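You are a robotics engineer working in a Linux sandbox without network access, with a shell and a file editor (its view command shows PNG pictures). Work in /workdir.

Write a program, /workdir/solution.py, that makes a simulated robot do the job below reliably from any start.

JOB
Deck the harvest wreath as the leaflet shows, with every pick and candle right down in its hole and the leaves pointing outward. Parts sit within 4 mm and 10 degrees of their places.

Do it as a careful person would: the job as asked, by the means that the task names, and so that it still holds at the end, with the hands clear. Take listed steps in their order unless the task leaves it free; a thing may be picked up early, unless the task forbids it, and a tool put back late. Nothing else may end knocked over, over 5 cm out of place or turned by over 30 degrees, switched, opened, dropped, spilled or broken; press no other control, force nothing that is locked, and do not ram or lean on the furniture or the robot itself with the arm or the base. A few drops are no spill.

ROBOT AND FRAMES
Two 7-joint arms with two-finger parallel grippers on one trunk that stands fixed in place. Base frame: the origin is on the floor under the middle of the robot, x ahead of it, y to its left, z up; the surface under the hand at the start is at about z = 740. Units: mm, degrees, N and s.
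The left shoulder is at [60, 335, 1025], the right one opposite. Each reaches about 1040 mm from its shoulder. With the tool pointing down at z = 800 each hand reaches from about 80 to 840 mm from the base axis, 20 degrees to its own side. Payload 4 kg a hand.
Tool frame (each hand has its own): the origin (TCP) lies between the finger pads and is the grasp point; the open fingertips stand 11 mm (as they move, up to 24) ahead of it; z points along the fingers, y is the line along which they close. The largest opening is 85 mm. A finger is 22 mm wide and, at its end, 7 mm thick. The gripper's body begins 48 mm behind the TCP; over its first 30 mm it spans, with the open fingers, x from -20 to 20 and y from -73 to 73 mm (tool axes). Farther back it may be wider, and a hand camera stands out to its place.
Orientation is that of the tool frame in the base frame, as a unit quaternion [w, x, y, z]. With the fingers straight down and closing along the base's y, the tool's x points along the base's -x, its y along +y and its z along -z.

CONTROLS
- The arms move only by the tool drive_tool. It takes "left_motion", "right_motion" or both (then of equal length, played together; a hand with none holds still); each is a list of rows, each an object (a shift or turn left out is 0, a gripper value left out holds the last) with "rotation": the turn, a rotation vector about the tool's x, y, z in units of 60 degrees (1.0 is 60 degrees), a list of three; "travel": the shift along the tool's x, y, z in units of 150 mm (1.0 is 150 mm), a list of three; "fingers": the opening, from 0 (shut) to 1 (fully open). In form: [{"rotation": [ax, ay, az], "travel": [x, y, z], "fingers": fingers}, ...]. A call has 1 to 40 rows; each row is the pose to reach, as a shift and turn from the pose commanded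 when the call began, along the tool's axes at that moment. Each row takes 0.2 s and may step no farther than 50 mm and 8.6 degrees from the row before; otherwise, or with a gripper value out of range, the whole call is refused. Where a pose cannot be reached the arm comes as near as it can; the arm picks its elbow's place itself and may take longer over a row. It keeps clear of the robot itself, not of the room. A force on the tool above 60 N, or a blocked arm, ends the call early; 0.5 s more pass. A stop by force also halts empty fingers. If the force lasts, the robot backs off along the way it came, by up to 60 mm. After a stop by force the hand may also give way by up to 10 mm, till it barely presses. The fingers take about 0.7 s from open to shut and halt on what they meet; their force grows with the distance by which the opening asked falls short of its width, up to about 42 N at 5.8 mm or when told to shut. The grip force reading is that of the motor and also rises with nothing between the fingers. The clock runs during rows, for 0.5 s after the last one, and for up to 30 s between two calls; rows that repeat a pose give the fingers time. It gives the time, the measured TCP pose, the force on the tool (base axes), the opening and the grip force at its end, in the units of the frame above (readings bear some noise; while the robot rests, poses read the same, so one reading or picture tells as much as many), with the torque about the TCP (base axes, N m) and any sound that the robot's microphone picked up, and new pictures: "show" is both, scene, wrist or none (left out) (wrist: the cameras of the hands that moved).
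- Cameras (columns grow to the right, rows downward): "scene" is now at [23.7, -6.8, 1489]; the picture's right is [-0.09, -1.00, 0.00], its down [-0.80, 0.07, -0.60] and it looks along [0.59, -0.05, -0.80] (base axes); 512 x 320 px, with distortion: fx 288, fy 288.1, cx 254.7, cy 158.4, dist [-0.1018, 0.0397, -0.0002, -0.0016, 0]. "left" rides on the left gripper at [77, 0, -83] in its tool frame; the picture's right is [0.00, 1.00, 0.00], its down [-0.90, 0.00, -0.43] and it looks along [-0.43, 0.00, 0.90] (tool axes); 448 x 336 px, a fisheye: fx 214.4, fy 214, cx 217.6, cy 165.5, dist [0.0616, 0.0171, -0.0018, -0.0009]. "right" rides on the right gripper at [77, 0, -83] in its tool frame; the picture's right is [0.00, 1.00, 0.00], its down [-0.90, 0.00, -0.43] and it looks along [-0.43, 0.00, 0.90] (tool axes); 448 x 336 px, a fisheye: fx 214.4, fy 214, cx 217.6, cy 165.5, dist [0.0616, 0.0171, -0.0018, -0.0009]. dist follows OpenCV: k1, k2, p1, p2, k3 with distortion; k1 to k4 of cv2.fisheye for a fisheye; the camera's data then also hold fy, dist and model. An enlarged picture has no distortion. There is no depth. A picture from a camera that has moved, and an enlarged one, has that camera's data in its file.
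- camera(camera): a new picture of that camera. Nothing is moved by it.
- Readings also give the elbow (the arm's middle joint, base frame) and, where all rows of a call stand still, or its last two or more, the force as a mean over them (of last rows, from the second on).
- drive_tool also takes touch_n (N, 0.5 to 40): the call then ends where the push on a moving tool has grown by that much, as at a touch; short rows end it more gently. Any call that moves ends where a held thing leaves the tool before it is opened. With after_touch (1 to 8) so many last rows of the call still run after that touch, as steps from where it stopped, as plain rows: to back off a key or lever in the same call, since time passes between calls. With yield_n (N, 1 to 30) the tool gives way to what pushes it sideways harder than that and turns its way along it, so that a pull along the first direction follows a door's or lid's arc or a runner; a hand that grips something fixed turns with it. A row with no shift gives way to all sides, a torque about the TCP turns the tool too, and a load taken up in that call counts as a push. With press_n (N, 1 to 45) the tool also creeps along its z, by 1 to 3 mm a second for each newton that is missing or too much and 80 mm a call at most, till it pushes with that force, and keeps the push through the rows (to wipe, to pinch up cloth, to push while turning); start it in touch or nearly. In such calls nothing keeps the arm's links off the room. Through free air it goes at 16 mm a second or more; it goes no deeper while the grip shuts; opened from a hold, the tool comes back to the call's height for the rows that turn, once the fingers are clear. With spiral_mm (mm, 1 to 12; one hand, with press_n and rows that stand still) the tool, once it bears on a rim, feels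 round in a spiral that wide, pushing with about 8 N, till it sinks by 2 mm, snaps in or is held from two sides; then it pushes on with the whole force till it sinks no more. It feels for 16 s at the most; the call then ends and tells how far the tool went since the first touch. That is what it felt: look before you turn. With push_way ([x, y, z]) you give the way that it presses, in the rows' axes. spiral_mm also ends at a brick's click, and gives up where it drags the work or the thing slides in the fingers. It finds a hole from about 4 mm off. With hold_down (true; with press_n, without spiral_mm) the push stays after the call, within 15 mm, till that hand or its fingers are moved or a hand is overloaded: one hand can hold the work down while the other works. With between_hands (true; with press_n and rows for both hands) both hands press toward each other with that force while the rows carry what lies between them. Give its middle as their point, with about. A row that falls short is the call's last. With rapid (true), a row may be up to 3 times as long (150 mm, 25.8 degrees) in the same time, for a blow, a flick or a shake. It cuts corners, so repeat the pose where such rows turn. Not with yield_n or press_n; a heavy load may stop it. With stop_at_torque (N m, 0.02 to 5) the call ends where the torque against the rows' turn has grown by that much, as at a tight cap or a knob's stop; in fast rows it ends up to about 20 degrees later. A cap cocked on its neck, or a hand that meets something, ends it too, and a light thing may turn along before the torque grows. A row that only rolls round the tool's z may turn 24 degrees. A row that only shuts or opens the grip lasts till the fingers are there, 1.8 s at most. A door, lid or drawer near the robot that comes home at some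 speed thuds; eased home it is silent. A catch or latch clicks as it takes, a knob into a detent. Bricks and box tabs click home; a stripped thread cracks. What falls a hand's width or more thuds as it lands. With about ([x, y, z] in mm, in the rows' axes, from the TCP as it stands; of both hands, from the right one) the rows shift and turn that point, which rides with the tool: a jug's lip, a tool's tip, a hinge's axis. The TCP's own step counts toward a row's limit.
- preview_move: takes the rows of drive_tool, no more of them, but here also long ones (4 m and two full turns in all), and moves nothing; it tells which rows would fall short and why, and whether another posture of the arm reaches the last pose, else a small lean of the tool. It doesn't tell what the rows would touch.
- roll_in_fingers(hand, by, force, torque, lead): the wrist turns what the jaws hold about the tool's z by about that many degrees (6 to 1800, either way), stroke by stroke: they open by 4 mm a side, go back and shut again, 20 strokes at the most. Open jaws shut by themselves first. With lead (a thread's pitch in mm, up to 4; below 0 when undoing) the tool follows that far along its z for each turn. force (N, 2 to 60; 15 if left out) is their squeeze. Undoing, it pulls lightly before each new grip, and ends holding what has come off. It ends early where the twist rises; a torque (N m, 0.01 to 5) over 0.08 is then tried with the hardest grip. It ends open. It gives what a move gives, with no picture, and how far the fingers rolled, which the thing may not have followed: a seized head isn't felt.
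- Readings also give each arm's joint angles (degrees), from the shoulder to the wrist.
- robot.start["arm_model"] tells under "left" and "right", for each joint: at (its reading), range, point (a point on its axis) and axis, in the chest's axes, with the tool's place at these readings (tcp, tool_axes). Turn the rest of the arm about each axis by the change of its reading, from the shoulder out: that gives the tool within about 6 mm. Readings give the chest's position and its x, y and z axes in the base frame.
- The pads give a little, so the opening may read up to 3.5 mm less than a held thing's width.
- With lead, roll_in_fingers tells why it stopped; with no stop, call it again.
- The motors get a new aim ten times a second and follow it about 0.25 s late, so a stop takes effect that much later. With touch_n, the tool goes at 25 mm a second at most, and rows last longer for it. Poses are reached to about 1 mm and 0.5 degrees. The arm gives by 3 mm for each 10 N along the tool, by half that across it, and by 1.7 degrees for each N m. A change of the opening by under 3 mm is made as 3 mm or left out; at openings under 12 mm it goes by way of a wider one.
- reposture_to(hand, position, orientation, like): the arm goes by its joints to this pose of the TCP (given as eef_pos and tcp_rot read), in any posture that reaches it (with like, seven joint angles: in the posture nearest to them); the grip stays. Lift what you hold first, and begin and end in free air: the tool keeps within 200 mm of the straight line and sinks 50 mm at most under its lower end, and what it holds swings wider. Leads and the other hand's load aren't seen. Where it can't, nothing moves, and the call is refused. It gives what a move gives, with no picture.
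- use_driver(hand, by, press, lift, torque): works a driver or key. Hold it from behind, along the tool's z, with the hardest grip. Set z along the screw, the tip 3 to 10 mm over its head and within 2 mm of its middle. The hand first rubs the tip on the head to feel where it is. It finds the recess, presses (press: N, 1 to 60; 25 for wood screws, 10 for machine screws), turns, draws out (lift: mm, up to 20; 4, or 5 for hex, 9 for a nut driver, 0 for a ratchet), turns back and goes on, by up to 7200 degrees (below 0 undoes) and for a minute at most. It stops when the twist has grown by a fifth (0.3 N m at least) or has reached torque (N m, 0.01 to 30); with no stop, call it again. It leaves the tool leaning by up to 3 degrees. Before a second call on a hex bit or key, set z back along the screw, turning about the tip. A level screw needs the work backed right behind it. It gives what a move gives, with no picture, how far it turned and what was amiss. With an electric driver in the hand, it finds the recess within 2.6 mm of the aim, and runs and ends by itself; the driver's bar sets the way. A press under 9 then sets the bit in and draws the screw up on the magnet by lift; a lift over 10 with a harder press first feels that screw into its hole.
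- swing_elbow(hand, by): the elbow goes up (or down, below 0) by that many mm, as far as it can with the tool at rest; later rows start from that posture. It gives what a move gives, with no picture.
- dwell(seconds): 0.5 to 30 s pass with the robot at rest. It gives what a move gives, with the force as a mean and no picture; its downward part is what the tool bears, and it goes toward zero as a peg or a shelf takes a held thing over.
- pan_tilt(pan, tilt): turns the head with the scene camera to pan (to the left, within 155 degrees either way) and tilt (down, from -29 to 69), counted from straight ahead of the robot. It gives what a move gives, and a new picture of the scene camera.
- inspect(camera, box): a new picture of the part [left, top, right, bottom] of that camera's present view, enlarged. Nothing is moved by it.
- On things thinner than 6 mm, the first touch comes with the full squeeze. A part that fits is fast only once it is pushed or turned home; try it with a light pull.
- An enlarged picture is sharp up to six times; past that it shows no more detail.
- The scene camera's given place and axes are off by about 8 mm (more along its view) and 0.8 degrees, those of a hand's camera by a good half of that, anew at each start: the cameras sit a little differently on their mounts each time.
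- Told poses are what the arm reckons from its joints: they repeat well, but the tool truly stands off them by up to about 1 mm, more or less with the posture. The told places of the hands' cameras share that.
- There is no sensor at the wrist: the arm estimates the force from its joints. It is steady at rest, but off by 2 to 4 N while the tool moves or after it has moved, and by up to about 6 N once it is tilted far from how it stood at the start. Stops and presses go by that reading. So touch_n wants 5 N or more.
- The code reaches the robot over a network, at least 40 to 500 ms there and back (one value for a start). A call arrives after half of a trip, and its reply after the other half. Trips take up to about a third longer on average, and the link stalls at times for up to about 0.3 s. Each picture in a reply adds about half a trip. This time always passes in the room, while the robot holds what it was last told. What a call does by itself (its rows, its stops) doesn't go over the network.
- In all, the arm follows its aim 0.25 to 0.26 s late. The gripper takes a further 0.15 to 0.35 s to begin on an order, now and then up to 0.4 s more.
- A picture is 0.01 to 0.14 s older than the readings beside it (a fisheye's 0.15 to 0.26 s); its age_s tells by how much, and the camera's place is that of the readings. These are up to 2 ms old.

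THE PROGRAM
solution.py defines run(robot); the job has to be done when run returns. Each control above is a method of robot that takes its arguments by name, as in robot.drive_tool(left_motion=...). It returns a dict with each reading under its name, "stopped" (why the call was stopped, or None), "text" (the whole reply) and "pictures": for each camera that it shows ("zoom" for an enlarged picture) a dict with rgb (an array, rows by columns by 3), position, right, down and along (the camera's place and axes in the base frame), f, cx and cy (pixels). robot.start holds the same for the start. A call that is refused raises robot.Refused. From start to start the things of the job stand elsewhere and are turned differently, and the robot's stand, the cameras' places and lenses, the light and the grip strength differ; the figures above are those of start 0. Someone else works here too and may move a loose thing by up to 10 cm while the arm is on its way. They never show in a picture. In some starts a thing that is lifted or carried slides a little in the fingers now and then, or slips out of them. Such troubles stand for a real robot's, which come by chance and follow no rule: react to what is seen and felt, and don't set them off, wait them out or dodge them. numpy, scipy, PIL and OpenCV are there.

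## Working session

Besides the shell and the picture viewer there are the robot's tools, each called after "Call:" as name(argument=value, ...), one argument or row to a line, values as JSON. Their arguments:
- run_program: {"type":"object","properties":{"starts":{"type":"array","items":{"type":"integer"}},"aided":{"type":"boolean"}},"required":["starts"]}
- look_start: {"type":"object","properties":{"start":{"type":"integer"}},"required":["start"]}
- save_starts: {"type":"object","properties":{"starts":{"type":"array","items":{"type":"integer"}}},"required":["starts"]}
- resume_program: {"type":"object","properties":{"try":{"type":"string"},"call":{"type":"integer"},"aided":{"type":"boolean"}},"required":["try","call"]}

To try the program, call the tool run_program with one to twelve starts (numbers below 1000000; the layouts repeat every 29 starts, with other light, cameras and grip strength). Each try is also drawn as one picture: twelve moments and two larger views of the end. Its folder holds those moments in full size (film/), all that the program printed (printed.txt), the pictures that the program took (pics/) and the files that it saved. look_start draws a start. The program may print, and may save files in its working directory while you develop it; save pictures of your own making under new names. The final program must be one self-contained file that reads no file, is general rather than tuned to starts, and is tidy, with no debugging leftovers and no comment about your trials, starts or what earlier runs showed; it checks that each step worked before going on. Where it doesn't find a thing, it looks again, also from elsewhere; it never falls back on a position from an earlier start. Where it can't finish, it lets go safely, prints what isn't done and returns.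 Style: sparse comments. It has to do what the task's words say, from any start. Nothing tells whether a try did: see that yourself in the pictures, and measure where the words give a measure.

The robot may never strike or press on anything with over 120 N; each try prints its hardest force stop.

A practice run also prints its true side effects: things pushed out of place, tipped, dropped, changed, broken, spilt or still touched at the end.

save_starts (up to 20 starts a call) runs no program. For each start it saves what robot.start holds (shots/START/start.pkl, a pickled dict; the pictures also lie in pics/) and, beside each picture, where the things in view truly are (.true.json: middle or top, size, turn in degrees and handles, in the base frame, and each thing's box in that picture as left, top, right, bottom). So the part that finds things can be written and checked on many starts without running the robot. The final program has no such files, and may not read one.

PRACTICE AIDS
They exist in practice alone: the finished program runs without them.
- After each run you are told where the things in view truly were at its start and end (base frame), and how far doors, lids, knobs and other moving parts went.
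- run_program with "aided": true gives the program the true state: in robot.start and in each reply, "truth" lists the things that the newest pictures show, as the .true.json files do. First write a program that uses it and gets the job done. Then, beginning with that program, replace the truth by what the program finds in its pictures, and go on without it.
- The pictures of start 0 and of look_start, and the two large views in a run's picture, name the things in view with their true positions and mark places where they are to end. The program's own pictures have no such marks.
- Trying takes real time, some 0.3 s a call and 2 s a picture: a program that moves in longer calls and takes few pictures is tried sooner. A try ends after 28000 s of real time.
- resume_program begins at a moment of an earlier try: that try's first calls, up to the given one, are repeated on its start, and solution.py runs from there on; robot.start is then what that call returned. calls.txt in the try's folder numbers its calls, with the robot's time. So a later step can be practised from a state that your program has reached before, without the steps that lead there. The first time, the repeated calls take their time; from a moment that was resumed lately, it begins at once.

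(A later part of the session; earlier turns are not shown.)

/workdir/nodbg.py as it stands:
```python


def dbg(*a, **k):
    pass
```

```bash
cd /workdir && ls && wc -l src/*.py && cat final.py build.sh
```

```text
a2.py
a_tmp.py
build.sh
cal0.py
cal0_keep.pkl
cal_start0.pkl
calext.py
calres.py
calres2.py
camstat.py
camstat2.py
colours0.pkl
dbg.txt
dev.py
e1.py
e2.py
e3.py
e4.py
e_tmp.py
ed.py
ev.py
final.py
final_v5.py
fits.pkl
gv.py
heldcmp.py
hook1.py
ld.py
lib.py
lib0.py
lib_old.py
mc.py
mc2.py
montage.py
nodbg.py
off.py
pics
rewrap.py
rimerr.py
rimerr2.py
runs
sf.py
shots
show.sh
showlog.py
sm.py
solution.py
src
src_v1
src_v2
src_v3
src_v4
src_v5
src_v6
start0
t.py
t10.py
t1006.py
t1006b.py
t11.py
t11x.py
t12.py
t13.py
t14.py
t2.py
t3.py
t4.py
t5.py
t6.py
t7.py
t8.py
t9.py
tab.py
tp.py
v
   422 src/s1_geom.py
   241 src/s2_ring.py
   267 src/s3_parts.py
   352 src/s4_arm.py
   225 src/s5_plan.py
   189 src/s6_setup.py
   348 src/s7_job.py
  2044 total
import glob,re,ast,collections
parts=[open(f).read().strip('\n') for f in sorted(glob.glob('src/s*.py'))]
s='\n\n\n'.join(parts)+'\n'
s=''.join(l for l in s.splitlines(True) if 'dbg(' not in l)
open('solution.py','w').write(s)
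t=ast.parse(s)
loads=collections.Counter(n.id for n in ast.walk(t) if isinstance(n,ast.Name) and isinstance(n.ctx,ast.Load))
attrs=collections.Counter(n.attr for n in ast.walk(t) if isinstance(n,ast.Attribute) and isinstance(n.ctx,ast.Load))
for n in ast.walk(t):
    if isinstance(n,(ast.FunctionDef,ast.ClassDef)) and not loads[n.name] and not attrs[n.name] and not n.name.startswith('__'): print('unused def',n.name)
    if isinstance(n,ast.Attribute) and isinstance(n.ctx,ast.Store) and not attrs[n.attr]: print('unused attr',n.attr,n.lineno)
    if isinstance(n,ast.alias) and not loads[n.asname or n.name]: print('unused import',n.name)
    if isinstance(n,ast.FunctionDef):
        used={x.id for x in ast.walk(n) if isinstance(x,ast.Name) and isinstance(x.ctx,ast.Load)}
        for x in ast.walk(n):
            if isinstance(x,ast.Name) and isinstance(x.ctx,ast.Store) and x.id not in used and x.id!='_': print('unused local',n.name,x.id,x.lineno)
        for a in n.args.args:
            if a.arg not in used and a.arg not in('self','cls'): print('unused arg',n.name,a.arg)
for n in t.body:
    if isinstance(n,ast.Assign):
        for x in ast.walk(n):
            if isinstance(x,ast.Name) and isinstance(x.ctx,ast.Store) and not loads[x.id] and x.id!='_': print('unused global',x.id)
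import builtins
defined={n.id for n in ast.walk(t) if isinstance(n,ast.Name) and isinstance(n.ctx,ast.Store)}|{n.name for n in ast.walk(t) if isinstance(n,(ast.FunctionDef,ast.ClassDef,ast.ExceptHandler))}|{a.arg for a in ast.walk(t) if isinstance(a,ast.arg)}|{a.asname or a.name for a in ast.walk(t) if isinstance(a,ast.alias)}|set(dir(builtins))
print('undefined',set(loads)-defined)
L=s.splitlines(); print(len(L),'lines;',sum(len(l)>130 for l in L),'over 130;',sum(len(l)>120 for l in L),'over 120; max',max(map(len,L)))
for i,l in enumerate(L):
    if len(l)>130: print(i+1,len(l),l.strip()[:70])
#!/bin/bash
cd /workdir; cat src/s*.py > /tmp/src.py; cat /tmp/src.py nodbg.py > lib.py; cat /tmp/src.py "$@" > solution.py
```

```bash
cd /workdir && cat src/s1_geom.py src/s2_ring.py
```

```text
"""Decks the harvest wreath: pumpkins, pine cones, leaves, then candles."""
import itertools
from functools import lru_cache

import cv2
import numpy as np
from scipy.ndimage import gaussian_filter, maximum_filter
from scipy.optimize import least_squares
from scipy.spatial import ConvexHull
from scipy.spatial.transform import Rotation

# ---------------------------------------------------------------- geometry

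UP = np.array([0.0, 0.0, 1.0])
norm = np.linalg.norm


def unit(v):
    v = np.asarray(v, float)
    return v / np.maximum(norm(v, axis=-1, keepdims=True), 1e-9)


def turn(degrees):
    rotations = Rotation.from_rotvec(np.reshape(degrees, (-1, 3)), degrees=True)
    return rotations.as_matrix().reshape(np.shape(degrees) + (3,))


def frame(R=np.eye(3), p=(0, 0, 0)):
    R, p = np.asarray(R, float), np.asarray(p, float)
    T = np.zeros(np.broadcast_shapes(R.shape[:-2], p.shape[:-1]) + (4, 4))
    T[..., :3, :3], T[..., :3, 3], T[..., 3, 3] = R, p, 1
    return T


def from_axes(axes, p):
    return frame(Rotation.from_matrix(np.array(axes, float).T).as_matrix(), p)


def spin(axis, degrees):
    return frame(turn(np.multiply.outer(degrees, np.eye(3)[axis])))


def shift(p):
    return frame(p=p)


def inv(T):
    R = np.swapaxes(T[..., :3, :3], -1, -2)
    return frame(R, -(R @ T[..., :3, 3:])[..., 0])


def carry(T, X):
    """Points X (n, 3) or one point, moved by one pose or by many."""
    X = np.asarray(X)
    if X.ndim == 1:
        return T[..., :3, :3] @ X + T[..., :3, 3]
    return X @ np.swapaxes(T[..., :3, :3], -1, -2) + T[..., None, :3, 3]


def angle(a, b):
    return np.degrees(np.arccos(np.clip((unit(a) * unit(b)).sum(-1), -1, 1)))


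def rotation_between(A, B):
    trace = (A[..., :3, :3] * B[..., :3, :3]).sum((-1, -2))
    return np.degrees(np.arccos(np.clip((trace - 1) / 2, -1, 1)))


def wrap(degrees, period=360):
    return (degrees + period / 2) % period - period / 2


def heading(T):
    return np.degrees(np.arctan2(T[1, 0], T[0, 0]))


def level(x, y, z, yaw):
    return frame(turn(yaw * UP), (x, y, z))


def pointing(z):
    """Poses whose z is the given direction."""
    z = unit(z)
    x = unit(np.cross(np.where(np.abs(z[..., 1:2]) < 0.9, (0, 1, 0), (1, 0, 0)), z))
    return frame(np.stack([x, np.cross(z, x), z], -1))


def swung(pose, pivot, direction):
    """The pose turned about a pivot, by the shortest way, till its z has that direction."""
    rotation = turn(unit(np.cross(pose[:3, 2], direction)) * angle(pose[:3, 2], direction))
    return frame(rotation, pivot) @ shift(-pivot) @ pose


def circle(n):
    a = np.arange(n) * 2 * np.pi / n
    return np.c_[np.cos(a), np.sin(a), np.zeros(n)]


def directions(n):
    i = np.arange(n)
    z = 1 - (2 * i + 1) / n
    r = np.sqrt(1 - z * z)
    return np.c_[r * np.cos(2.39996 * i), r * np.sin(2.39996 * i), z]


def lattice(*axes):
    return np.stack(np.meshgrid(*axes, indexing='ij'), -1).astype(float)


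def box_distance(X, lo, hi):
    x, y, z = (np.maximum(lo[i] - X[..., i], X[..., i] - hi[i]) for i in range(3))
    outside = np.sqrt(np.maximum(x, 0) ** 2 + np.maximum(y, 0) ** 2 + np.maximum(z, 0) ** 2)
    return outside + np.minimum(np.maximum(np.maximum(x, y), z), 0)


def box_corners(lo, hi):
    return lattice(*zip(lo, hi)).reshape(-1, 3)


def box_surface(lo, hi, step):
    X = lattice(*[np.linspace(a, b, int(np.ceil((b - a) / step)) + 1) for a, b in zip(lo, hi)]).reshape(-1, 3)
    return X[box_distance(X, lo, hi) > -1e-6]


class Outline:
    """Signed distance to a plane polygon."""

    def __init__(self, polygon):
        self.origin = polygon.min(0) - 45
        size = ((np.ptp(polygon, axis=0) + 90) * 4).astype(int)
        inside = np.zeros(size[::-1], np.uint8)
        cv2.fillPoly(inside, [np.round((polygon - self.origin) * 4).astype(np.int32)], 1)
        outward, inward = (cv2.distanceTransform(mask, cv2.DIST_L2, 0) for mask in (1 - inside, inside))
        self.table = (outward - inward) / 4

    def __call__(self, a, b):
        i = np.clip(((b - self.origin[1]) * 4 + 0.5).astype(int), 0, self.table.shape[0] - 1)
        j = np.clip(((a - self.origin[0]) * 4 + 0.5).astype(int), 0, self.table.shape[1] - 1)
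        return self.table[i, j]


def mirrored(half):
    half = np.array(half, float)
    return np.r_[half, half[::-1] * (-1, 1)]


class Lathe:
    """A round piece about the part's z, given as (radius, height) pairs."""
    convex = True

    def __init__(self, colour, profile, rough=0.3):
        self.colour, self.profile, self.rough = colour, np.array(profile, float), rough
        self.outline = Outline(mirrored(profile))
        self.vertices = np.concatenate([circle(20) * r + UP * z for r, z in profile])
        r, z = self.profile.T
        heights = np.linspace(z[0], z[-1], int(np.ptp(z) / 4) + 2)
        self.surface = np.concatenate([circle(12) * np.interp(h, z, r) + UP * h for h in heights])
        self.middle = UP * np.average(heights, weights=np.interp(heights, z, r))

    def distance(self, X):
        return self.outline(np.hypot(X[..., 0], X[..., 1]), X[..., 2])

    def nearness(self, eye):
        return self.middle[2] * np.sign(eye[2] - 30)


class Blade:
    """The leaf itself: a dished sheet that rises along the part's x."""
    convex, rough = False, 0.5
    HALF = [(3, -0.5), (6.5, -3), (10, -2), (13.3, 0.5), (17, 1.8), (20, 3.3), (18, 7.3), (14.7, 11), (18.5, 14.7),
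            (20.3, 18.5), (22.4, 26.3), (14.7, 27.2), (7.7, 24.3), (7.3, 29.5), (5.6, 34.3), (0.2, 42)]
    ROOT = shift((7, 0, 32)) @ spin(1, -35.0)

    def __init__(self, colour):
        self.colour = colour
        edge = mirrored(self.HALF)
        self.outline = Outline(edge)
        self.vertices = self.on_sheet(edge)
        inner = lattice(np.arange(-20, 21, 4), np.arange(0, 41, 4)).reshape(-1, 2)
        inner = self.on_sheet(inner[self.outline(*inner.T) < -1])
        self.surface = np.r_[self.vertices, inner]
        self.middle = inner.mean(0)

    @staticmethod
    def dish(across, along):
        return 0.0034 * np.minimum((along - 19) ** 2, 600) + 0.0058 * np.minimum(across ** 2, 520) - 1.6

    def on_sheet(self, P):
        return carry(self.ROOT, np.c_[P[:, 1], P[:, 0], self.dish(*P.T)])

    def distance(self, X):
        along, across, off = np.moveaxis(carry(inv(self.ROOT), X), -1, 0)
        return np.hypot(np.maximum(self.outline(across, along), 0), off - self.dish(across, along)) - 1

    def nearness(self, eye):
        return 99 * np.sign(eye[0] - 7)


class Shape:
    """A kind of part. Its origin is the tip that goes into the hole; the first piece is the showy one.

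    It is gripped within a span of heights, where it has that width. Rests are the tilts at which it can be laid down.
    """

    def __init__(self, name, pieces, span, width, rests, depth=18, blob=8):
        self.name, self.pieces, self.depth, self.blob = name, pieces, depth, blob
        self.span, self.width, self.rests = span, width, rests
        self.round = pieces[0].convex
        self.surface = np.concatenate([p.surface for p in pieces])
        self.middle, self.anchor = pieces[0].middle, np.mean(span) * UP
        self.radius = norm(self.surface - self.middle, axis=1).max()

    def turned_by(self, A, B):
        return angle(A[..., :3, 2], B[..., :3, 2]) if self.round else rotation_between(A, B)

    def moved_by(self, A, B):
        return norm(carry(A, self.anchor) - carry(B, self.anchor), axis=-1)

    def distance(self, X):
        return np.min([piece.distance(X) for piece in self.pieces], 0)


PIN = Lathe('pin', [(3, 0), (4, 2), (4, 18)])
STEM = Lathe('stem', [(2.9, 44), (2.2, 52)])
SLEEVE = Lathe('sleeve', [(7.5, 18), (7.5, 33.7), (6, 34.7)])
PUMPKIN = [(7, 18), (12.5, 19.9), (15.5, 22), (17.5, 26.5), (17.9, 32), (17.4, 37), (15.8, 41.5), (10, 45)]
CONE = [(10, 18), (14.4, 27), (16, 37), (14.8, 47), (10.5, 57), (5, 66), (1, 69)]
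CANDLE = [(10.5, 0), (10.5, 78), (9, 84), (2, 87)]
SHAPES = {
    'orange': Shape('orange pumpkin', (Lathe('orange', PUMPKIN, 0.6), PIN, STEM), (29, 34), 36.7, (60, 75)),
    'white': Shape('white pumpkin', (Lathe('white', PUMPKIN, 0.6), PIN, STEM), (29, 34), 36.7, (60, 75)),
    'cone': Shape('pine cone', (Lathe('cone', CONE, 1.0), PIN), (33, 43), 33.7, (72,)),
    'red': Shape('red leaf', (Blade('red'), SLEEVE, PIN), (20, 34), 15.0, (55, 70, 85, 100, 112), blob=6),
    'yellow': Shape('yellow leaf', (Blade('yellow'), SLEEVE, PIN), (20, 34), 15.0, (55, 70, 85, 100, 112), blob=6),
    'candle': Shape('candle', (Lathe('wax', CANDLE),), (40, 78), 20.7, (0, 90), depth=21, blob=7),
}

# The leaflet's view from above, clockwise from the far hole, and its steps.
PATTERN = ['orange', 'red', 'candle', 'cone', 'white', 'yellow', 'candle', 'cone'] * 2
STEPS = [('white', 'orange'), ('cone',), ('yellow', 'red'), ('candle',)]

# The ring's frame is the middle of its top face; each hole's x points outward.
RING_TOP, RING_HEIGHT = 775.0, 26.0
HOLES = spin(2, -22.5 * np.arange(16)) @ shift((102, 0, 0))
RIMS = np.array([14.7 if kind == 'candle' else 8.4 for kind in PATTERN])

# The board's frame is the middle of its top face.
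BOARD_SIZE, BOARD_THICK, RACK_HEIGHT = np.array([140.0, 340.0]), 9.0, 20.0
RACK_HOLES = np.array([[(a, side * y, RACK_HEIGHT), (b, side * y, RACK_HEIGHT)] for side in (-1, 1)
                       for a, b, y in ((-105, -35, 190), (-105, -35, 275), (35, 105, 190), (40, 105, 275))], float)
RACKS = [(a - (edge, edge, RACK_HEIGHT), b + (edge, edge, 0))
         for (a, b), edge in zip(RACK_HOLES, (13.3, 13.3, 13.3, 20.5) * 2)]
LEAFLET_FOOT, LEAFLET_LEAN, LEAFLET_SIZE = 170.0, 30.0, (210.0, 300.0)


def tip_reach(opening):
    """How far the fingertips stand ahead of the TCP."""
    return 11 + 57.15 * (np.sqrt(1 - ((opening / 2 - 5.4) / 57.15) ** 2) - 0.76)


def hand_boxes(narrow, wide):
    """The gripper as (lo, hi, sampling step), over all openings from narrow to wide."""
    a, b, front, back = narrow / 2, wide / 2, tip_reach(narrow), tip_reach(wide)
    finger = [((-11, a, back - 39), (11, b + 7, front), 3.5),
              ((-8, a + 7, back - 45), (8, b + 13.5, front - 6.5), 4.5),
              ((-18, a + 1, back - 58), (18, b + 15, front - 39), 7),
              ((-14, a + 15, back - 60), (14, b + 32, front - 44), 8),
              ((-19, 0, -52), (19, min(b + 40, 72), back - 58), 10)]
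    other = [((lo[0], -hi[1], lo[2]), (hi[0], -lo[1], hi[2]), step) for lo, hi, step in finger]
    body = [((-20, -71, -95), (20, 71, -48), 14),
            ((-36, -40, -150), (36, 40, -72), 18),
            ((36, -16, -125), (96, 16, -70), 14),
            ((-62, -18, -128), (-36, 18, -82), 16),
            ((36, -46, -185), (82, 46, -140), 22)]
    return finger + other + body


@lru_cache(maxsize=None)
def hand_points(narrow, wide):
    """Points all over the gripper and its wrist, each with a radius."""
    boxes = hand_boxes(narrow, wide)
    clouds = [box_surface(*box) for box in boxes] + [np.outer(np.arange(-160, -330, -30), UP)]
    radii = [max(0, box[2] - 5) * 0.35 for box in boxes] + [52]
    return np.concatenate(clouds).astype(np.float32), np.repeat(radii, [len(c) for c in clouds]).astype(np.float32)


def hand_corners(width):
    corners = np.concatenate([box_corners(lo, hi) for lo, hi, _ in hand_boxes(width, width + 4)])
    return corners[ConvexHull(corners).vertices].astype(np.float32)


def hand_distance(X, narrow, wide):
    wrist = np.hypot(np.hypot(X[..., 0], X[..., 1]), X[..., 2] - np.clip(X[..., 2], -320, -160)) - 50
    return np.min([box_distance(X, lo, hi) for lo, hi, _ in hand_boxes(narrow, wide)] + [wrist], 0)


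class Part:
    def __init__(self, kind, pose, quality=0.0, evidence=0.0):
        self.kind, self.shape, self.pose = kind, SHAPES[kind], pose
        self.quality, self.evidence = quality, evidence
        self.hole = None

    @property
    def middle(self):
        return carry(self.pose, self.shape.middle)

    @property
    def tilt(self):
        return angle(self.pose[:3, 2], UP)


class World:
    """What stands on the table, as distances."""
    FAR = 30.0

    def __init__(self, ring):
        self.ring = ring
        self.board = shift(-RING_HEIGHT * UP) @ level(*ring[:3, 3], 0)
        # Till the leaflet has been seen, the whole strip behind the board is kept clear.
        self.leaflet = self.board @ shift((LEAFLET_FOOT - 10, 0, -BOARD_THICK))
        self.leaflet_width = LEAFLET_SIZE[0] + 70
        self.parts = []

    @property
    def table(self):
        return self.board[2, 3] - BOARD_THICK

    def seat(self, hole):
        return self.ring @ HOLES[hole] @ shift(-SHAPES[PATTERN[hole]].depth * UP)

    def empty_holes(self, kinds=SHAPES):
        filled = [part.hole for part in self.parts]
        return [hole for hole, kind in enumerate(PATTERN) if kind in kinds and hole not in filled]

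    def loose(self, kinds=SHAPES):
        return [part for part in self.parts if part.kind in kinds and part.hole is None]

    def seating(self, part, hole=None):
        """How far the part stands beside the hole's middle, how far above its seat, and by how much it is turned."""
        hole = part.hole if hole is None else hole
        x, y, z = carry(inv(part.pose), self.mouths()[hole])
        astray = 0 if part.shape.round else heading(inv(self.seat(hole)) @ part.pose)
        return np.array([np.hypot(x, y), part.shape.depth - z, abs(astray)])

    def sits_right(self, part):
        return (self.seating(part) < (4.5, 2.8, 6.0)).all()

    def note_seats(self):
        """Gives their holes to those parts that stand in one of their kind."""
        for part in self.loose():
            for hole in self.empty_holes([part.kind]):
                aside, high, _ = self.seating(part, hole)
                if aside < 4.5 and -5 < high < part.shape.depth - 2 and part.tilt < 18:
                    part.hole = hole

    def move_ring(self, ring):
        for part in self.parts:
            if part.hole is not None:
                part.pose = ring @ inv(self.ring) @ part.pose
        self.ring = ring

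    def mouths(self):
        """The middles of all holes in the ring and the racks."""
        return np.r_[(self.ring @ HOLES)[:, :3, 3], carry(self.board, RACK_HOLES.reshape(-1, 3))]

    def sunk(self, pose):
        """How deep a part at this pose stands in a hole."""
        mouths = self.mouths()
        x, y, z = carry(inv(pose), mouths[norm(mouths - pose[:3, 3], axis=1).argmin()])
        return z if np.hypot(x, y) < 5 and 2 < z < 27 and pose[2, 2] > 0.9 else 0.0

    def seats_near(self, shape, middle):
        """Upright poses in those holes that put the part's middle near this place."""
        poses = []
        for mouth in self.mouths():
            pose = level(*mouth - shape.depth * UP, np.degrees(np.arctan2(*(middle - mouth)[1::-1])))
            if norm((carry(pose, shape.middle) - middle) * (1, 1, 0.3)) < 12:
                poses.append(pose)
        return poses

    def leaflet_distance(self, X):
        L = carry(inv(self.leaflet @ spin(1, LEAFLET_LEAN)).astype(X.dtype), X)
        return box_distance(L, (0, -self.leaflet_width, -99), (150, self.leaflet_width, LEAFLET_SIZE[1]))

    def fixed_distance(self, X):
        B = carry(inv(self.board).astype(X.dtype), X)
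        d = np.minimum(X[:, 2] - self.table, self.leaflet_distance(X))
        low = np.flatnonzero(B[:, 2] < RING_HEIGHT + 20 + self.FAR)
        if len(low):
            B, R = B[low], X[low] - self.ring[:3, 3]
            section = np.c_[np.hypot(R[:, 0], R[:, 1]), np.zeros(len(R)), R[:, 2]]
            near = np.minimum(box_distance(section, (81, -99, -22), (123, 99, -4)) - 4.5,
                              box_distance(B, (*-BOARD_SIZE, -99), (*BOARD_SIZE, 0)))
            lo, hi = B.min(0) - self.FAR, B.max(0) + self.FAR
            for box in RACKS:
                if (box[0] < hi).all() and (box[1] > lo).all():
                    near = np.minimum(near, box_distance(B, *box))
            d[low] = np.minimum(d[low], near)
        return d

    def parts_distance(self, X, skip=None):
        d = np.full(len(X), self.FAR * 3)
        low = np.flatnonzero(X[:, 2] < self.table + 105 + self.FAR * 3)
        L = X[low]
        for part in self.parts:
            if part is not skip:
                off = L - part.middle.astype(X.dtype)
                rough = np.sqrt(np.einsum('ij,ij->i', off, off)) - part.shape.radius
                near = np.flatnonzero(rough < 15)
                rough[near] = part.shape.distance(carry(inv(part.pose), L[near]))
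                d[low] = np.minimum(d[low], rough)
        return d

    def distance(self, X, skip=None):
        flat = X.reshape(-1, 3)
        return np.minimum(self.fixed_distance(flat), self.parts_distance(flat, skip)).reshape(X.shape[:-1])

    def hand_clearance(self, tools, narrow, wide, skip=None):
        points, radii = hand_points(round(narrow), round(wide))
        return (self.distance(carry(tools.astype(np.float32), points), skip) - radii).min(-1)


# ---------------------------------------------------------------- pictures, ring and board

def camera_pose(picture):
    return from_axes([picture['right'], picture['down'], picture['along']], picture['position'])


TABLE, BOARD, MOSS = (141, 160, 140), (180, 152, 113), (140, 144, 80)


def tones(rgb):
    """Redness, blueness and brightness, on a log scale."""
    r, g, b = np.moveaxis(np.log(np.asarray(rgb, np.float32) + 8), -1, 0)
    return np.stack([r - g, b - g, g], -1)


def colour_gain(rgb):
    """The gain that roughly undoes a camera's colour cast, from a picture of the table, the board and the moss."""
    apart = (tones(rgb[::12, ::12]).reshape(-1, 1, 3) - tones([TABLE, BOARD, MOSS]))[..., :2]
    casts = lattice(*[np.linspace(-0.5, 0.5, 33)] * 2).reshape(-1, 2)
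    shares = np.array([(norm(apart - cast, axis=-1) < 0.045).mean(0) for cast in casts])
    red, blue = casts[np.argmax(np.cbrt(shares).sum(1) - norm(casts, axis=1) / 2)]
    return np.exp([-red, 0, -blue])


def balanced(rgb, gain):
    """The picture without its colour cast, and brightened if it is dark, starting from a rough gain."""
    usual = np.array([TABLE, BOARD, MOSS], float)
    pixels = rgb[::6, ::6].reshape(-1, 3) + 1.0
    for reach in (0.16, 0.1, 0.06, 0.05):
        apart = norm((tones(pixels * gain)[:, None] - tones(usual)) * (1, 1, 0.12), axis=-1)
        plain = apart.min(1) < reach
        if plain.mean() > 0.05:
            gain = np.median(usual[apart.argmin(1)[plain]] / pixels[plain], 0)
    gain = gain * max(0.97, 0.95 / gain.mean())
    return np.minimum(rgb * (1 + (gain - 1) * (1 - (rgb / 255) ** 6)), 255).astype(np.float32)


class View:
    """An undistorted picture, its camera's pose and where no gripper hides the scene."""

    def __init__(self, rgb, f, centre, pose, open=None):
        self.rgb, self.f, self.centre, self.pose = rgb, f, np.array(centre, float), pose
        self.open = np.ones(rgb.shape[:2], np.uint8) if open is None else open

    @classmethod
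    def of(cls, picture, pose, gain):
        return cls(balanced(picture['rgb'], gain), picture['f'], (picture['cx'], picture['cy']), pose)

    def hide_hand(self, tool, opening):
        for lo, hi, _ in hand_boxes(opening, opening)[:11]:
            corners = carry(tool, box_corners(np.subtract(lo, 1), np.add(hi, 1)))
            if self.depth(corners).min() > 5:
                cv2.fillConvexPoly(self.open, cv2.convexHull(self.project(corners).astype(np.int32)), 0)

    def close_up(self, target, radius, grain):
        """The same view turned to the target, with so many mm to a pixel there."""
        n = int(radius / grain)
        near = View(self.rgb, norm(target - self.eye) / grain, (n, n), shift(self.eye) @ pointing(target - self.eye))
        uv = self.project(self.eye + 500 * near.rays(lattice(*[np.arange(2 * n + 1)] * 2)[..., ::-1]))
        blur = 0.4 * self.f / near.f
        near.rgb = lookup(cv2.GaussianBlur(self.rgb, (0, 0), blur) if blur > 0.6 else self.rgb, uv)
        near.open = (lookup(self.open.astype(np.float32), uv) > 0.99).astype(np.uint8)
        return near

    @property
    def eye(self):
        return self.pose[:3, 3]

    def depth(self, X):
        return (X - self.eye) @ self.pose[:3, 2]

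    def project(self, X):
        x = (X - self.eye) @ self.pose[:3, :3]
        return x[..., :2] / np.maximum(x[..., 2:], 1) * self.f + self.centre

    def rays(self, uv):
        local = np.concatenate([(uv - self.centre) / self.f, np.ones(uv.shape[:-1] + (1,))], -1)
        return unit(local @ self.pose[:3, :3].T)

    def on_plane(self, uv, z):
        d = self.rays(uv)
        return self.eye + d * ((z - self.eye[2]) / d[..., 2:])

    def sample(self, X, image=None):
        return lookup(self.rgb if image is None else image, self.project(X))

    def shows(self, X):
        return self.sample(X, self.open) > 0


def lookup(image, uv):
    flat = uv.reshape(-1, 2).astype(np.float32)
    padded = np.resize(flat, (len(flat) // 1024 + 1, 1024, 2))
    values = cv2.remap(image, padded, None, cv2.INTER_LINEAR).reshape((-1,) + image.shape[2:])
    return values[:len(flat)].reshape(uv.shape[:-1] + image.shape[2:])


def is_moss(rgb):
    r, g, b = np.moveaxis(rgb, -1, 0)
    return (r < 1.1 * g) & (r > 0.7 * g) & (b < 0.72 * g) & (g > 35)


def spot_ring(view, around, reach):
    """The middle of the ring's green top, or None."""
    steps = np.arange(-reach - 150, reach + 150, 2.0)
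    X = lattice(around[0] + steps, around[1] + steps, [around[2]])[:, :, 0]
    moss = is_moss(view.sample(X)).astype(np.float32)
    r = norm(lattice(np.arange(-146, 147, 2), np.arange(-146, 147, 2)), axis=-1)
    band, beside = np.abs(r - 102) < 19, np.abs(np.abs(r - 102) - 35) < 9
    score = cv2.filter2D(moss, -1, band / band.sum() - beside / beside.sum(), borderType=cv2.BORDER_CONSTANT)
    return X[np.unravel_index(score.argmax(), score.shape)] if score.max() > 0.2 else None


def find_rim(view, centre, radius, reach):
    """The middle of a hole's brass rim in the ring's top plane, or None."""
    spokes = circle(40)
    if view.shows(centre + spokes * radius).mean() < 0.4:
        return None
    steps = np.arange(-reach, reach + 0.1, 0.6)
    tries = centre + lattice(steps, steps, [0]).reshape(-1, 1, 3)

    def on_rim(centres):
        outside, inside = view.sample(centres + spokes * (radius + 1.6)), view.sample(centres + spokes * (radius - 1.1))
        step = (inside - outside) / (outside[..., 1:2] + 10)
        brass = (step[..., 0] - step[..., 1] > 0.06) | (step[..., 0] > 0.15)
        return is_moss(outside) & brass & (step[..., 0] > -0.2)

    votes = on_rim(tries).sum(1).astype(np.float32).reshape(len(steps), -1)
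    centre = tries[cv2.GaussianBlur(votes, (0, 0), 0.8).argmax(), 0]
    radii = radius + np.arange(-1.1, 1.51, 0.1)
    for _ in range(3):
        good = spokes[on_rim(centre)]
        if len(good) < 20:
            return None
        slope = norm(np.gradient(view.sample(centre + good[:, None] * radii[:, None]), axis=1), axis=2) ** 4 + 1e-9
        edge = (slope * radii).sum(1) / slope.sum(1)
        fit = least_squares(lambda x: np.r_[good[:, :2] @ x[:2] + x[2] - edge, x[2] - radius], (0, 0, radius),
                            loss='soft_l1', f_scale=0.1)
        centre = centre + (*fit.x[:2], 0)
    return centre if np.median(np.abs(fit.fun)) < 0.25 and abs(fit.x[2] - radius) < 0.9 else None


def find_rims(view, ring, holes, reach):
    found = {i: find_rim(view, (ring @ HOLES[i])[:3, 3], RIMS[i], reach) for i in holes}
    holes = [i for i in found if found[i] is not None]
    return holes, np.array([found[i] for i in holes])


def find_ring(view, ring, holes, reach):
    """Those of these empty holes that show in a view of the whole ring, and their middles."""
    middle = spot_ring(view, ring[:3, 3], reach)
    if middle is None:
        return [], []
    rings = shift(middle) @ spin(2, heading(ring) + np.arange(-45, 45, 0.5))
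    inner = np.concatenate([carry(HOLES[i], circle(12) * RIMS[i] * k) for i in holes for k in (0.15, 0.4)])
    light = view.sample(carry(rings, inner))[..., 1].mean(1)
    darkest = [i for i in np.argsort(light) if light[i] == light[max(i - 20, 0):i + 21].min()]
    return max((find_rims(view, rings[i], holes, 6) for i in darkest[:4]), key=lambda found: len(found[0]))


def adjust_ring(ring, holes, centres):
    """The ring moved in its plane so that these holes lie at these centres."""
    def posed(x):
        return shift((x[0], x[1], 0)) @ ring @ spin(2, x[2])

    def misses(x):
        return np.r_[((posed(x) @ HOLES[holes])[:, :2, 3] - centres[:, :2]).ravel(), 0.2 * x[2]]

    return posed(least_squares(misses, np.zeros(3), loss='soft_l1', f_scale=0.3).x)


def calibrate(sightings, ring):
    """From rims seen in several views: the ring's pose, the camera's error on its mount and the worst miss."""
    def unpack(x):
        return level(*x[:4]), frame(turn(x[7:]), x[4:7])

    def misses(x):
        posed, error = unpack(x)
        out = [0.6 * (x[2] - RING_TOP), 0.12 * x[4:7], 1.2 * x[7:]]
        for view, holes, uv in sightings:
            seen = carry(inv(view.pose @ error), (posed @ HOLES[holes])[:, :3, 3])
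            miss = seen[:, :2] - (uv - view.centre) / view.f * seen[:, 2:]
            out += [3 * (miss - miss.mean(0)).ravel(), 2 * miss.mean(0)]
        return np.hstack(out)

    start = np.r_[ring[:3, 3], heading(ring), np.zeros(6)]
    start = least_squares(misses, start, loss='soft_l1').x
    fit = least_squares(misses, start, loss='cauchy', f_scale=1.5)
    return *unpack(fit.x), np.abs(fit.fun[7:]).max() / 2


def surfaces(view):
    """Masks of the table, of wood and of paper."""
    red, blue, light = np.moveaxis(tones(cv2.blur(view.rgb, (3, 3))), -1, 0)
    masks = ((red < -0.04) & (blue > -0.3),
             (red > 0.06) & (red < 0.3) & (blue < -0.2),
             (red > -0.02) & (blue > -0.2) & (light > 4.8))
    return [(mask * view.open).astype(np.float32) for mask in masks]


def align(views, borders, pose, points, normals, thickness):
    """The pose slid over the table till these edge points lie where each view's border map falls from 1 to -1."""
    for reach in (50, 20, 8, 5):
        P, N, s = carry(pose, points), normals @ pose[:3, :3].T, np.linspace(-reach, reach, 41)
        rows, offsets = [], []
        for view, border in zip(views, borders):
            edge = P - np.outer(((view.eye - P) * N).sum(1) > 0, thickness * UP)
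            side = view.sample(edge[:, None] + N[:, None] * s[:, None], border)
            crossing = np.cumsum(side, 1).argmax(1)
            near = np.take_along_axis(side, np.clip(crossing[:, None] + (-6, -2, 3, 7), 0, 40), 1)
            good = near @ (1, 1, -1, -1) > 3
            rows.append(np.c_[normals[:, :2], np.cross(points, normals)[:, 2] * np.pi / 180][good])
            offsets.append(s[crossing[good]] + reach / 40)
        rows, offsets = np.concatenate(rows), np.concatenate(offsets)
        if len(rows) < 20:
            return None
        x = least_squares(lambda x: np.r_[rows @ x - offsets, 0.01 * x], np.zeros(3), loss='soft_l1', f_scale=0.5).x
        pose = pose @ level(x[0], x[1], 0, x[2])
    return pose


def find_board(views, board):
    borders = [wood - table for table, wood, _ in map(surfaces, views)]
    (a, b), t = BOARD_SIZE, np.linspace(-0.95, 0.95, 40)[:, None]
    sides = [((a, 0, 0), (0, b, 0)), ((-a, 0, 0), (0, b, 0)), ((0, b, 0), (a, 0, 0)), ((0, -b, 0), (a, 0, 0))]
    points = np.concatenate([middle + t * along for middle, along in sides])
    return align(views, borders, board, points, np.repeat(unit([middle for middle, _ in sides]), 40, 0), BOARD_THICK)


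def find_leaflet(views, leaflet):
    """The middle of the leaflet's foot, or None."""
    borders = [paper - table for table, _, paper in map(surfaces, views)]
    across = np.outer(np.arange(-320, 321, 4), (0, 1, 0))
    leaflet = align(views, borders, leaflet, across[20:-20:2], np.tile((-1, 0, 0), (len(across[20:-20:2]), 1)), 0)
    if leaflet is None:
        return None
    margin = carry(leaflet @ spin(1, LEAFLET_LEAN), across + 4 * UP)
    paper = np.sign(sum(view.sample(margin, border) for view, border in zip(views, borders)))
    return leaflet @ shift(across[np.convolve(paper, np.ones(int(LEAFLET_SIZE[0] / 2)), 'same').argmax()])
```

```bash
cd /workdir && cat src/s6_setup.py
```

```text
# ---------------------------------------------------------------- finding things

class Bench:
    """Finds the ring, the board and the parts, and keeps the world up to date."""

    def __init__(self, robot):
        self.robot = robot
        readings = dict(robot.start)
        self.arms = left, right = [Arm(robot, readings, side) for side in ('left', 'right')]
        left.other, right.other = right, left
        self.head, self.vain_searches = robot.start['pictures']['scene'], 0
        self.use(World(level(620, 0, RING_TOP, 0)))

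    def use(self, world):
        self.world = world
        for arm in self.arms:
            arm.world = world

    def eye_for(self, point):
        """The arm that is to look at this place."""
        return max(self.arms, key=lambda arm: (arm.sees, arm.sign * point[1]))

    def missing(self, kinds=SHAPES):
        known = [part.kind for part in self.world.parts]
        return [kind for kind in kinds if known.count(kind) < PATTERN.count(kind)]

    def overview(self, target, radius):
        """An enlarged picture from the head."""
        head = self.head
        x = carry(inv(camera_pose(head)), target)
        size = np.array(head['rgb'].shape[1::-1])
        middle = np.clip(x[:2] / x[2] * head['f'] + (head['cx'], head['cy']), 30, size - 30)
        half = head['f'] * radius / x[2] * np.array([1, 0.625])
        box = np.r_[np.maximum(middle - half, 0), np.minimum(middle + half, size)]
        picture = self.robot.inspect(camera='scene', box=np.round(box).astype(int).tolist())['pictures']['zoom']
        return View.of(picture, camera_pose(picture), colour_gain(picture['rgb']))

    def first_look(self):
        ahead = self.world.ring[:3, 3]
        for pan in (None, 0, 25, -25):
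            if pan is not None:
                for arm in self.arms:
                    arm.travel(arm.home)
                self.head = self.robot.pan_tilt(pan=pan, tilt=50)['pictures']['scene']
            middle = spot_ring(self.overview(ahead, 600), ahead, 350)
            if middle is not None:
                return self.use(World(shift(middle)))
        raise Trouble('the ring was not found')

    def calibrate(self, arm):
        """The ring's pose as this hand's camera shows it, or None if it does not make out the holes."""
        arm.gain, arm.error, sightings = None, np.eye(4), []
        for view in arm.looks(self.world.ring[:3, 3], 145, 300, 9, twist=0.3):
            holes, centres = find_ring(view, self.world.ring, range(16), 110)
            if len(holes) < 11:
                continue
            self.world.ring = adjust_ring(self.world.ring, holes, centres)
            sightings.append((view, holes, view.project(centres)))
            if len(sightings) >= 4:
                ring, error, miss = calibrate(sightings[-4:], self.world.ring)
                if miss < 3:
                    arm.error = error
                    return ring
        return None

    def set_up(self):
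        for arm in self.arms:
            arm.fingers(85)
        # After a second try, one hand's camera will do.
        for needed in (2, 1, 1):
            self.first_look()
            rings = {arm: ring for arm in self.arms if (ring := self.calibrate(arm)) is not None}
            middles = np.array([ring[:3, 3] for ring in rings.values()])
            if len(rings) >= needed and norm(middles[0] - middles[-1]) < 6:
                break
        else:
            raise Trouble("the ring's holes were not found")
        yaws = [heading(ring) for ring in rings.values()]
        self.use(World(level(*middles.mean(0), yaws[0] + wrap(yaws[-1] - yaws[0], 90) / 2)))
        for arm in self.arms:
            arm.sees = arm in rings
            arm.offset = shift(middles.mean(0) - rings.get(arm, self.world.ring)[:3, 3])
            arm.find_bias()
        self.survey()

    def survey(self):
        world, views = self.world, []
        for distance in (310, 400):
            for side, (x, y, radius) in itertools.product((-1, 1), ((-125, 255, 150), (75, 225, 125))):
                middle = carry(world.board, (x, y * side, 10))
                views += self.eye_for(middle).looks(middle, radius * distance / 310, distance, 3)
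            board = find_board(views, world.board)
            if board is not None:
                world.board, world.leaflet = board, board @ inv(world.board) @ world.leaflet
                leaflet = find_leaflet(views, world.leaflet)
                if leaflet is not None:
                    world.leaflet, world.leaflet_width = leaflet, LEAFLET_SIZE[0] + 5
                    break
        if board is None:
            raise Trouble('the board was not found')
        self.take_in(views, self.missing())
        self.search(SHAPES, carry(world.board, (-BOARD_SIZE[0] - 60, 0, 0)))

    def add(self, part):
        """Takes a part into the world if the pictures bear it out and its place is not another's."""
        if part is None or part.quality < 0.55 or part.evidence < 600 - 120 * min(self.vain_searches, 2):
            return False
        if any(norm(other.middle - part.middle) < 14 for other in self.world.parts):
            return False
        upright = swung(part.pose, part.middle, UP)
        stands_free = self.world.fixed_distance(carry(upright, part.shape.pieces[0].surface)).min() > 2.5
        if part.shape.round and part.tilt < 11 and (stands_free or self.world.sunk(upright)):
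            part.pose = upright
        self.world.parts.append(part)
        self.world.note_seats()
        return True

    def take_in(self, views, kinds):
        doubtful = []
        for kind, spots in spot_parts(views, kinds, self.world) if kinds else ():
            for spot in spots[:12]:
                if self.missing([kind]) and self.world.parts_distance(spot[None])[0] > 3:
                    part = fit_part(views, kind, spot, self.world)
                    if part and not self.add(part) and part.quality > 0.3 and part.evidence > 300:
                        doubtful.append(part)
        for part in sorted(doubtful, key=lambda part: -part.evidence)[:4]:
            if self.missing([part.kind]) and self.world.parts_distance(part.middle[None])[0] > 3:
                self.add(self.examine(part))

    def examine(self, part):
        """The part as it shows in new close views of its place, or None."""
        views = list(self.eye_for(part.middle).looks(part.middle, part.shape.radius + 45, 220, 3))
        return fit_part(views, part.kind, part.middle, self.world, [part.pose])

    def search(self, kinds, around):
        """Looks over the table, nearest places first, till no part of these kinds is missing."""
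        around = np.r_[around[:2], self.world.table + 20]
        tiles = carry(self.world.board, lattice((-320, -120, 80), np.arange(-440, 441, 220), [10]).reshape(-1, 3))
        for middle in [around, *tiles[np.argsort(norm(tiles - around, axis=1))]]:
            if self.missing(kinds):
                self.take_in(list(self.eye_for(middle).looks(middle, 160, 320, 3)), self.missing(kinds))
        self.vain_searches += bool(self.missing(kinds))

    def review(self, part):
        """Finds the part anew, at its place or elsewhere; near the ring, the ring's place is checked first."""
        world, arm = self.world, self.eye_for(part.middle)
        if len(world.empty_holes()) > 1 and norm(part.middle - world.ring[:3, 3]) < 165:
            if not any(self.follow_ring(view) for view in arm.looks(world.ring[:3, 3], 165, 310, 2)):
                self.find_ring_again(arm)
        found = self.examine(part)
        world.parts.remove(part)
        if not self.add(found):
            self.search([part.kind], part.middle)

    def in_plain_sight(self, view, points):
        rays = np.linspace(points + 2 * UP, view.eye, 60).reshape(-1, 3)
        held = [arm.held.shape.distance(carry(inv(arm.tool @ arm.held.pose), rays)).min()
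                for arm in self.arms if arm.held]
        return view.shows(points).all() and min(held + [self.world.parts_distance(rays).min()]) > 0

    def follow_ring(self, view):
        """Corrects the ring's pose by the empty holes in the view. False if they are not where they were."""
        world = self.world
        shown = [hole for hole in world.empty_holes()
                 if self.in_plain_sight(view, world.mouths()[hole] + RIMS[hole] * circle(8))]
        holes, centres = find_rims(view, world.ring, world.empty_holes(), 5)
        if len(holes) < max(len(shown) / 2, 1):
            dbg('  rims', shown, holes)
            return False
        dbg('  rims', shown, holes, norm(adjust_ring(world.ring, holes, centres)[:3, 3] - world.ring[:3, 3]), quiet=norm(adjust_ring(world.ring, holes, centres)[:3, 3] - world.ring[:3, 3]) < 1.5)
        ring = adjust_ring(world.ring, holes, centres)
        # A slanting view is too coarse for a small correction.
        if angle(centres.mean(0) - view.eye, -UP) < 40 or norm(ring[:3, 3] - world.ring[:3, 3]) > 4.5:
            world.move_ring(ring)
        return True

    def find_ring_again(self, arm):
        world = self.world
        dbg('ring lost')
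        for view in arm.looks(world.ring[:3, 3], 230, 340, 4):
            holes, centres = find_ring(view, world.ring, world.empty_holes(), 130)
            if len(holes) >= max(len(world.empty_holes()) / 2, 1):
                middle = spot_ring(view, world.ring[:3, 3], 130)
                dbg('ring at', middle, holes)
                yaw = heading(inv(HOLES[holes[0]])) + np.degrees(np.arctan2(*(centres[0] - middle)[1::-1]))
                world.move_ring(adjust_ring(level(*middle, yaw), holes, centres))
                return
        raise Trouble('the ring was not found again')
```

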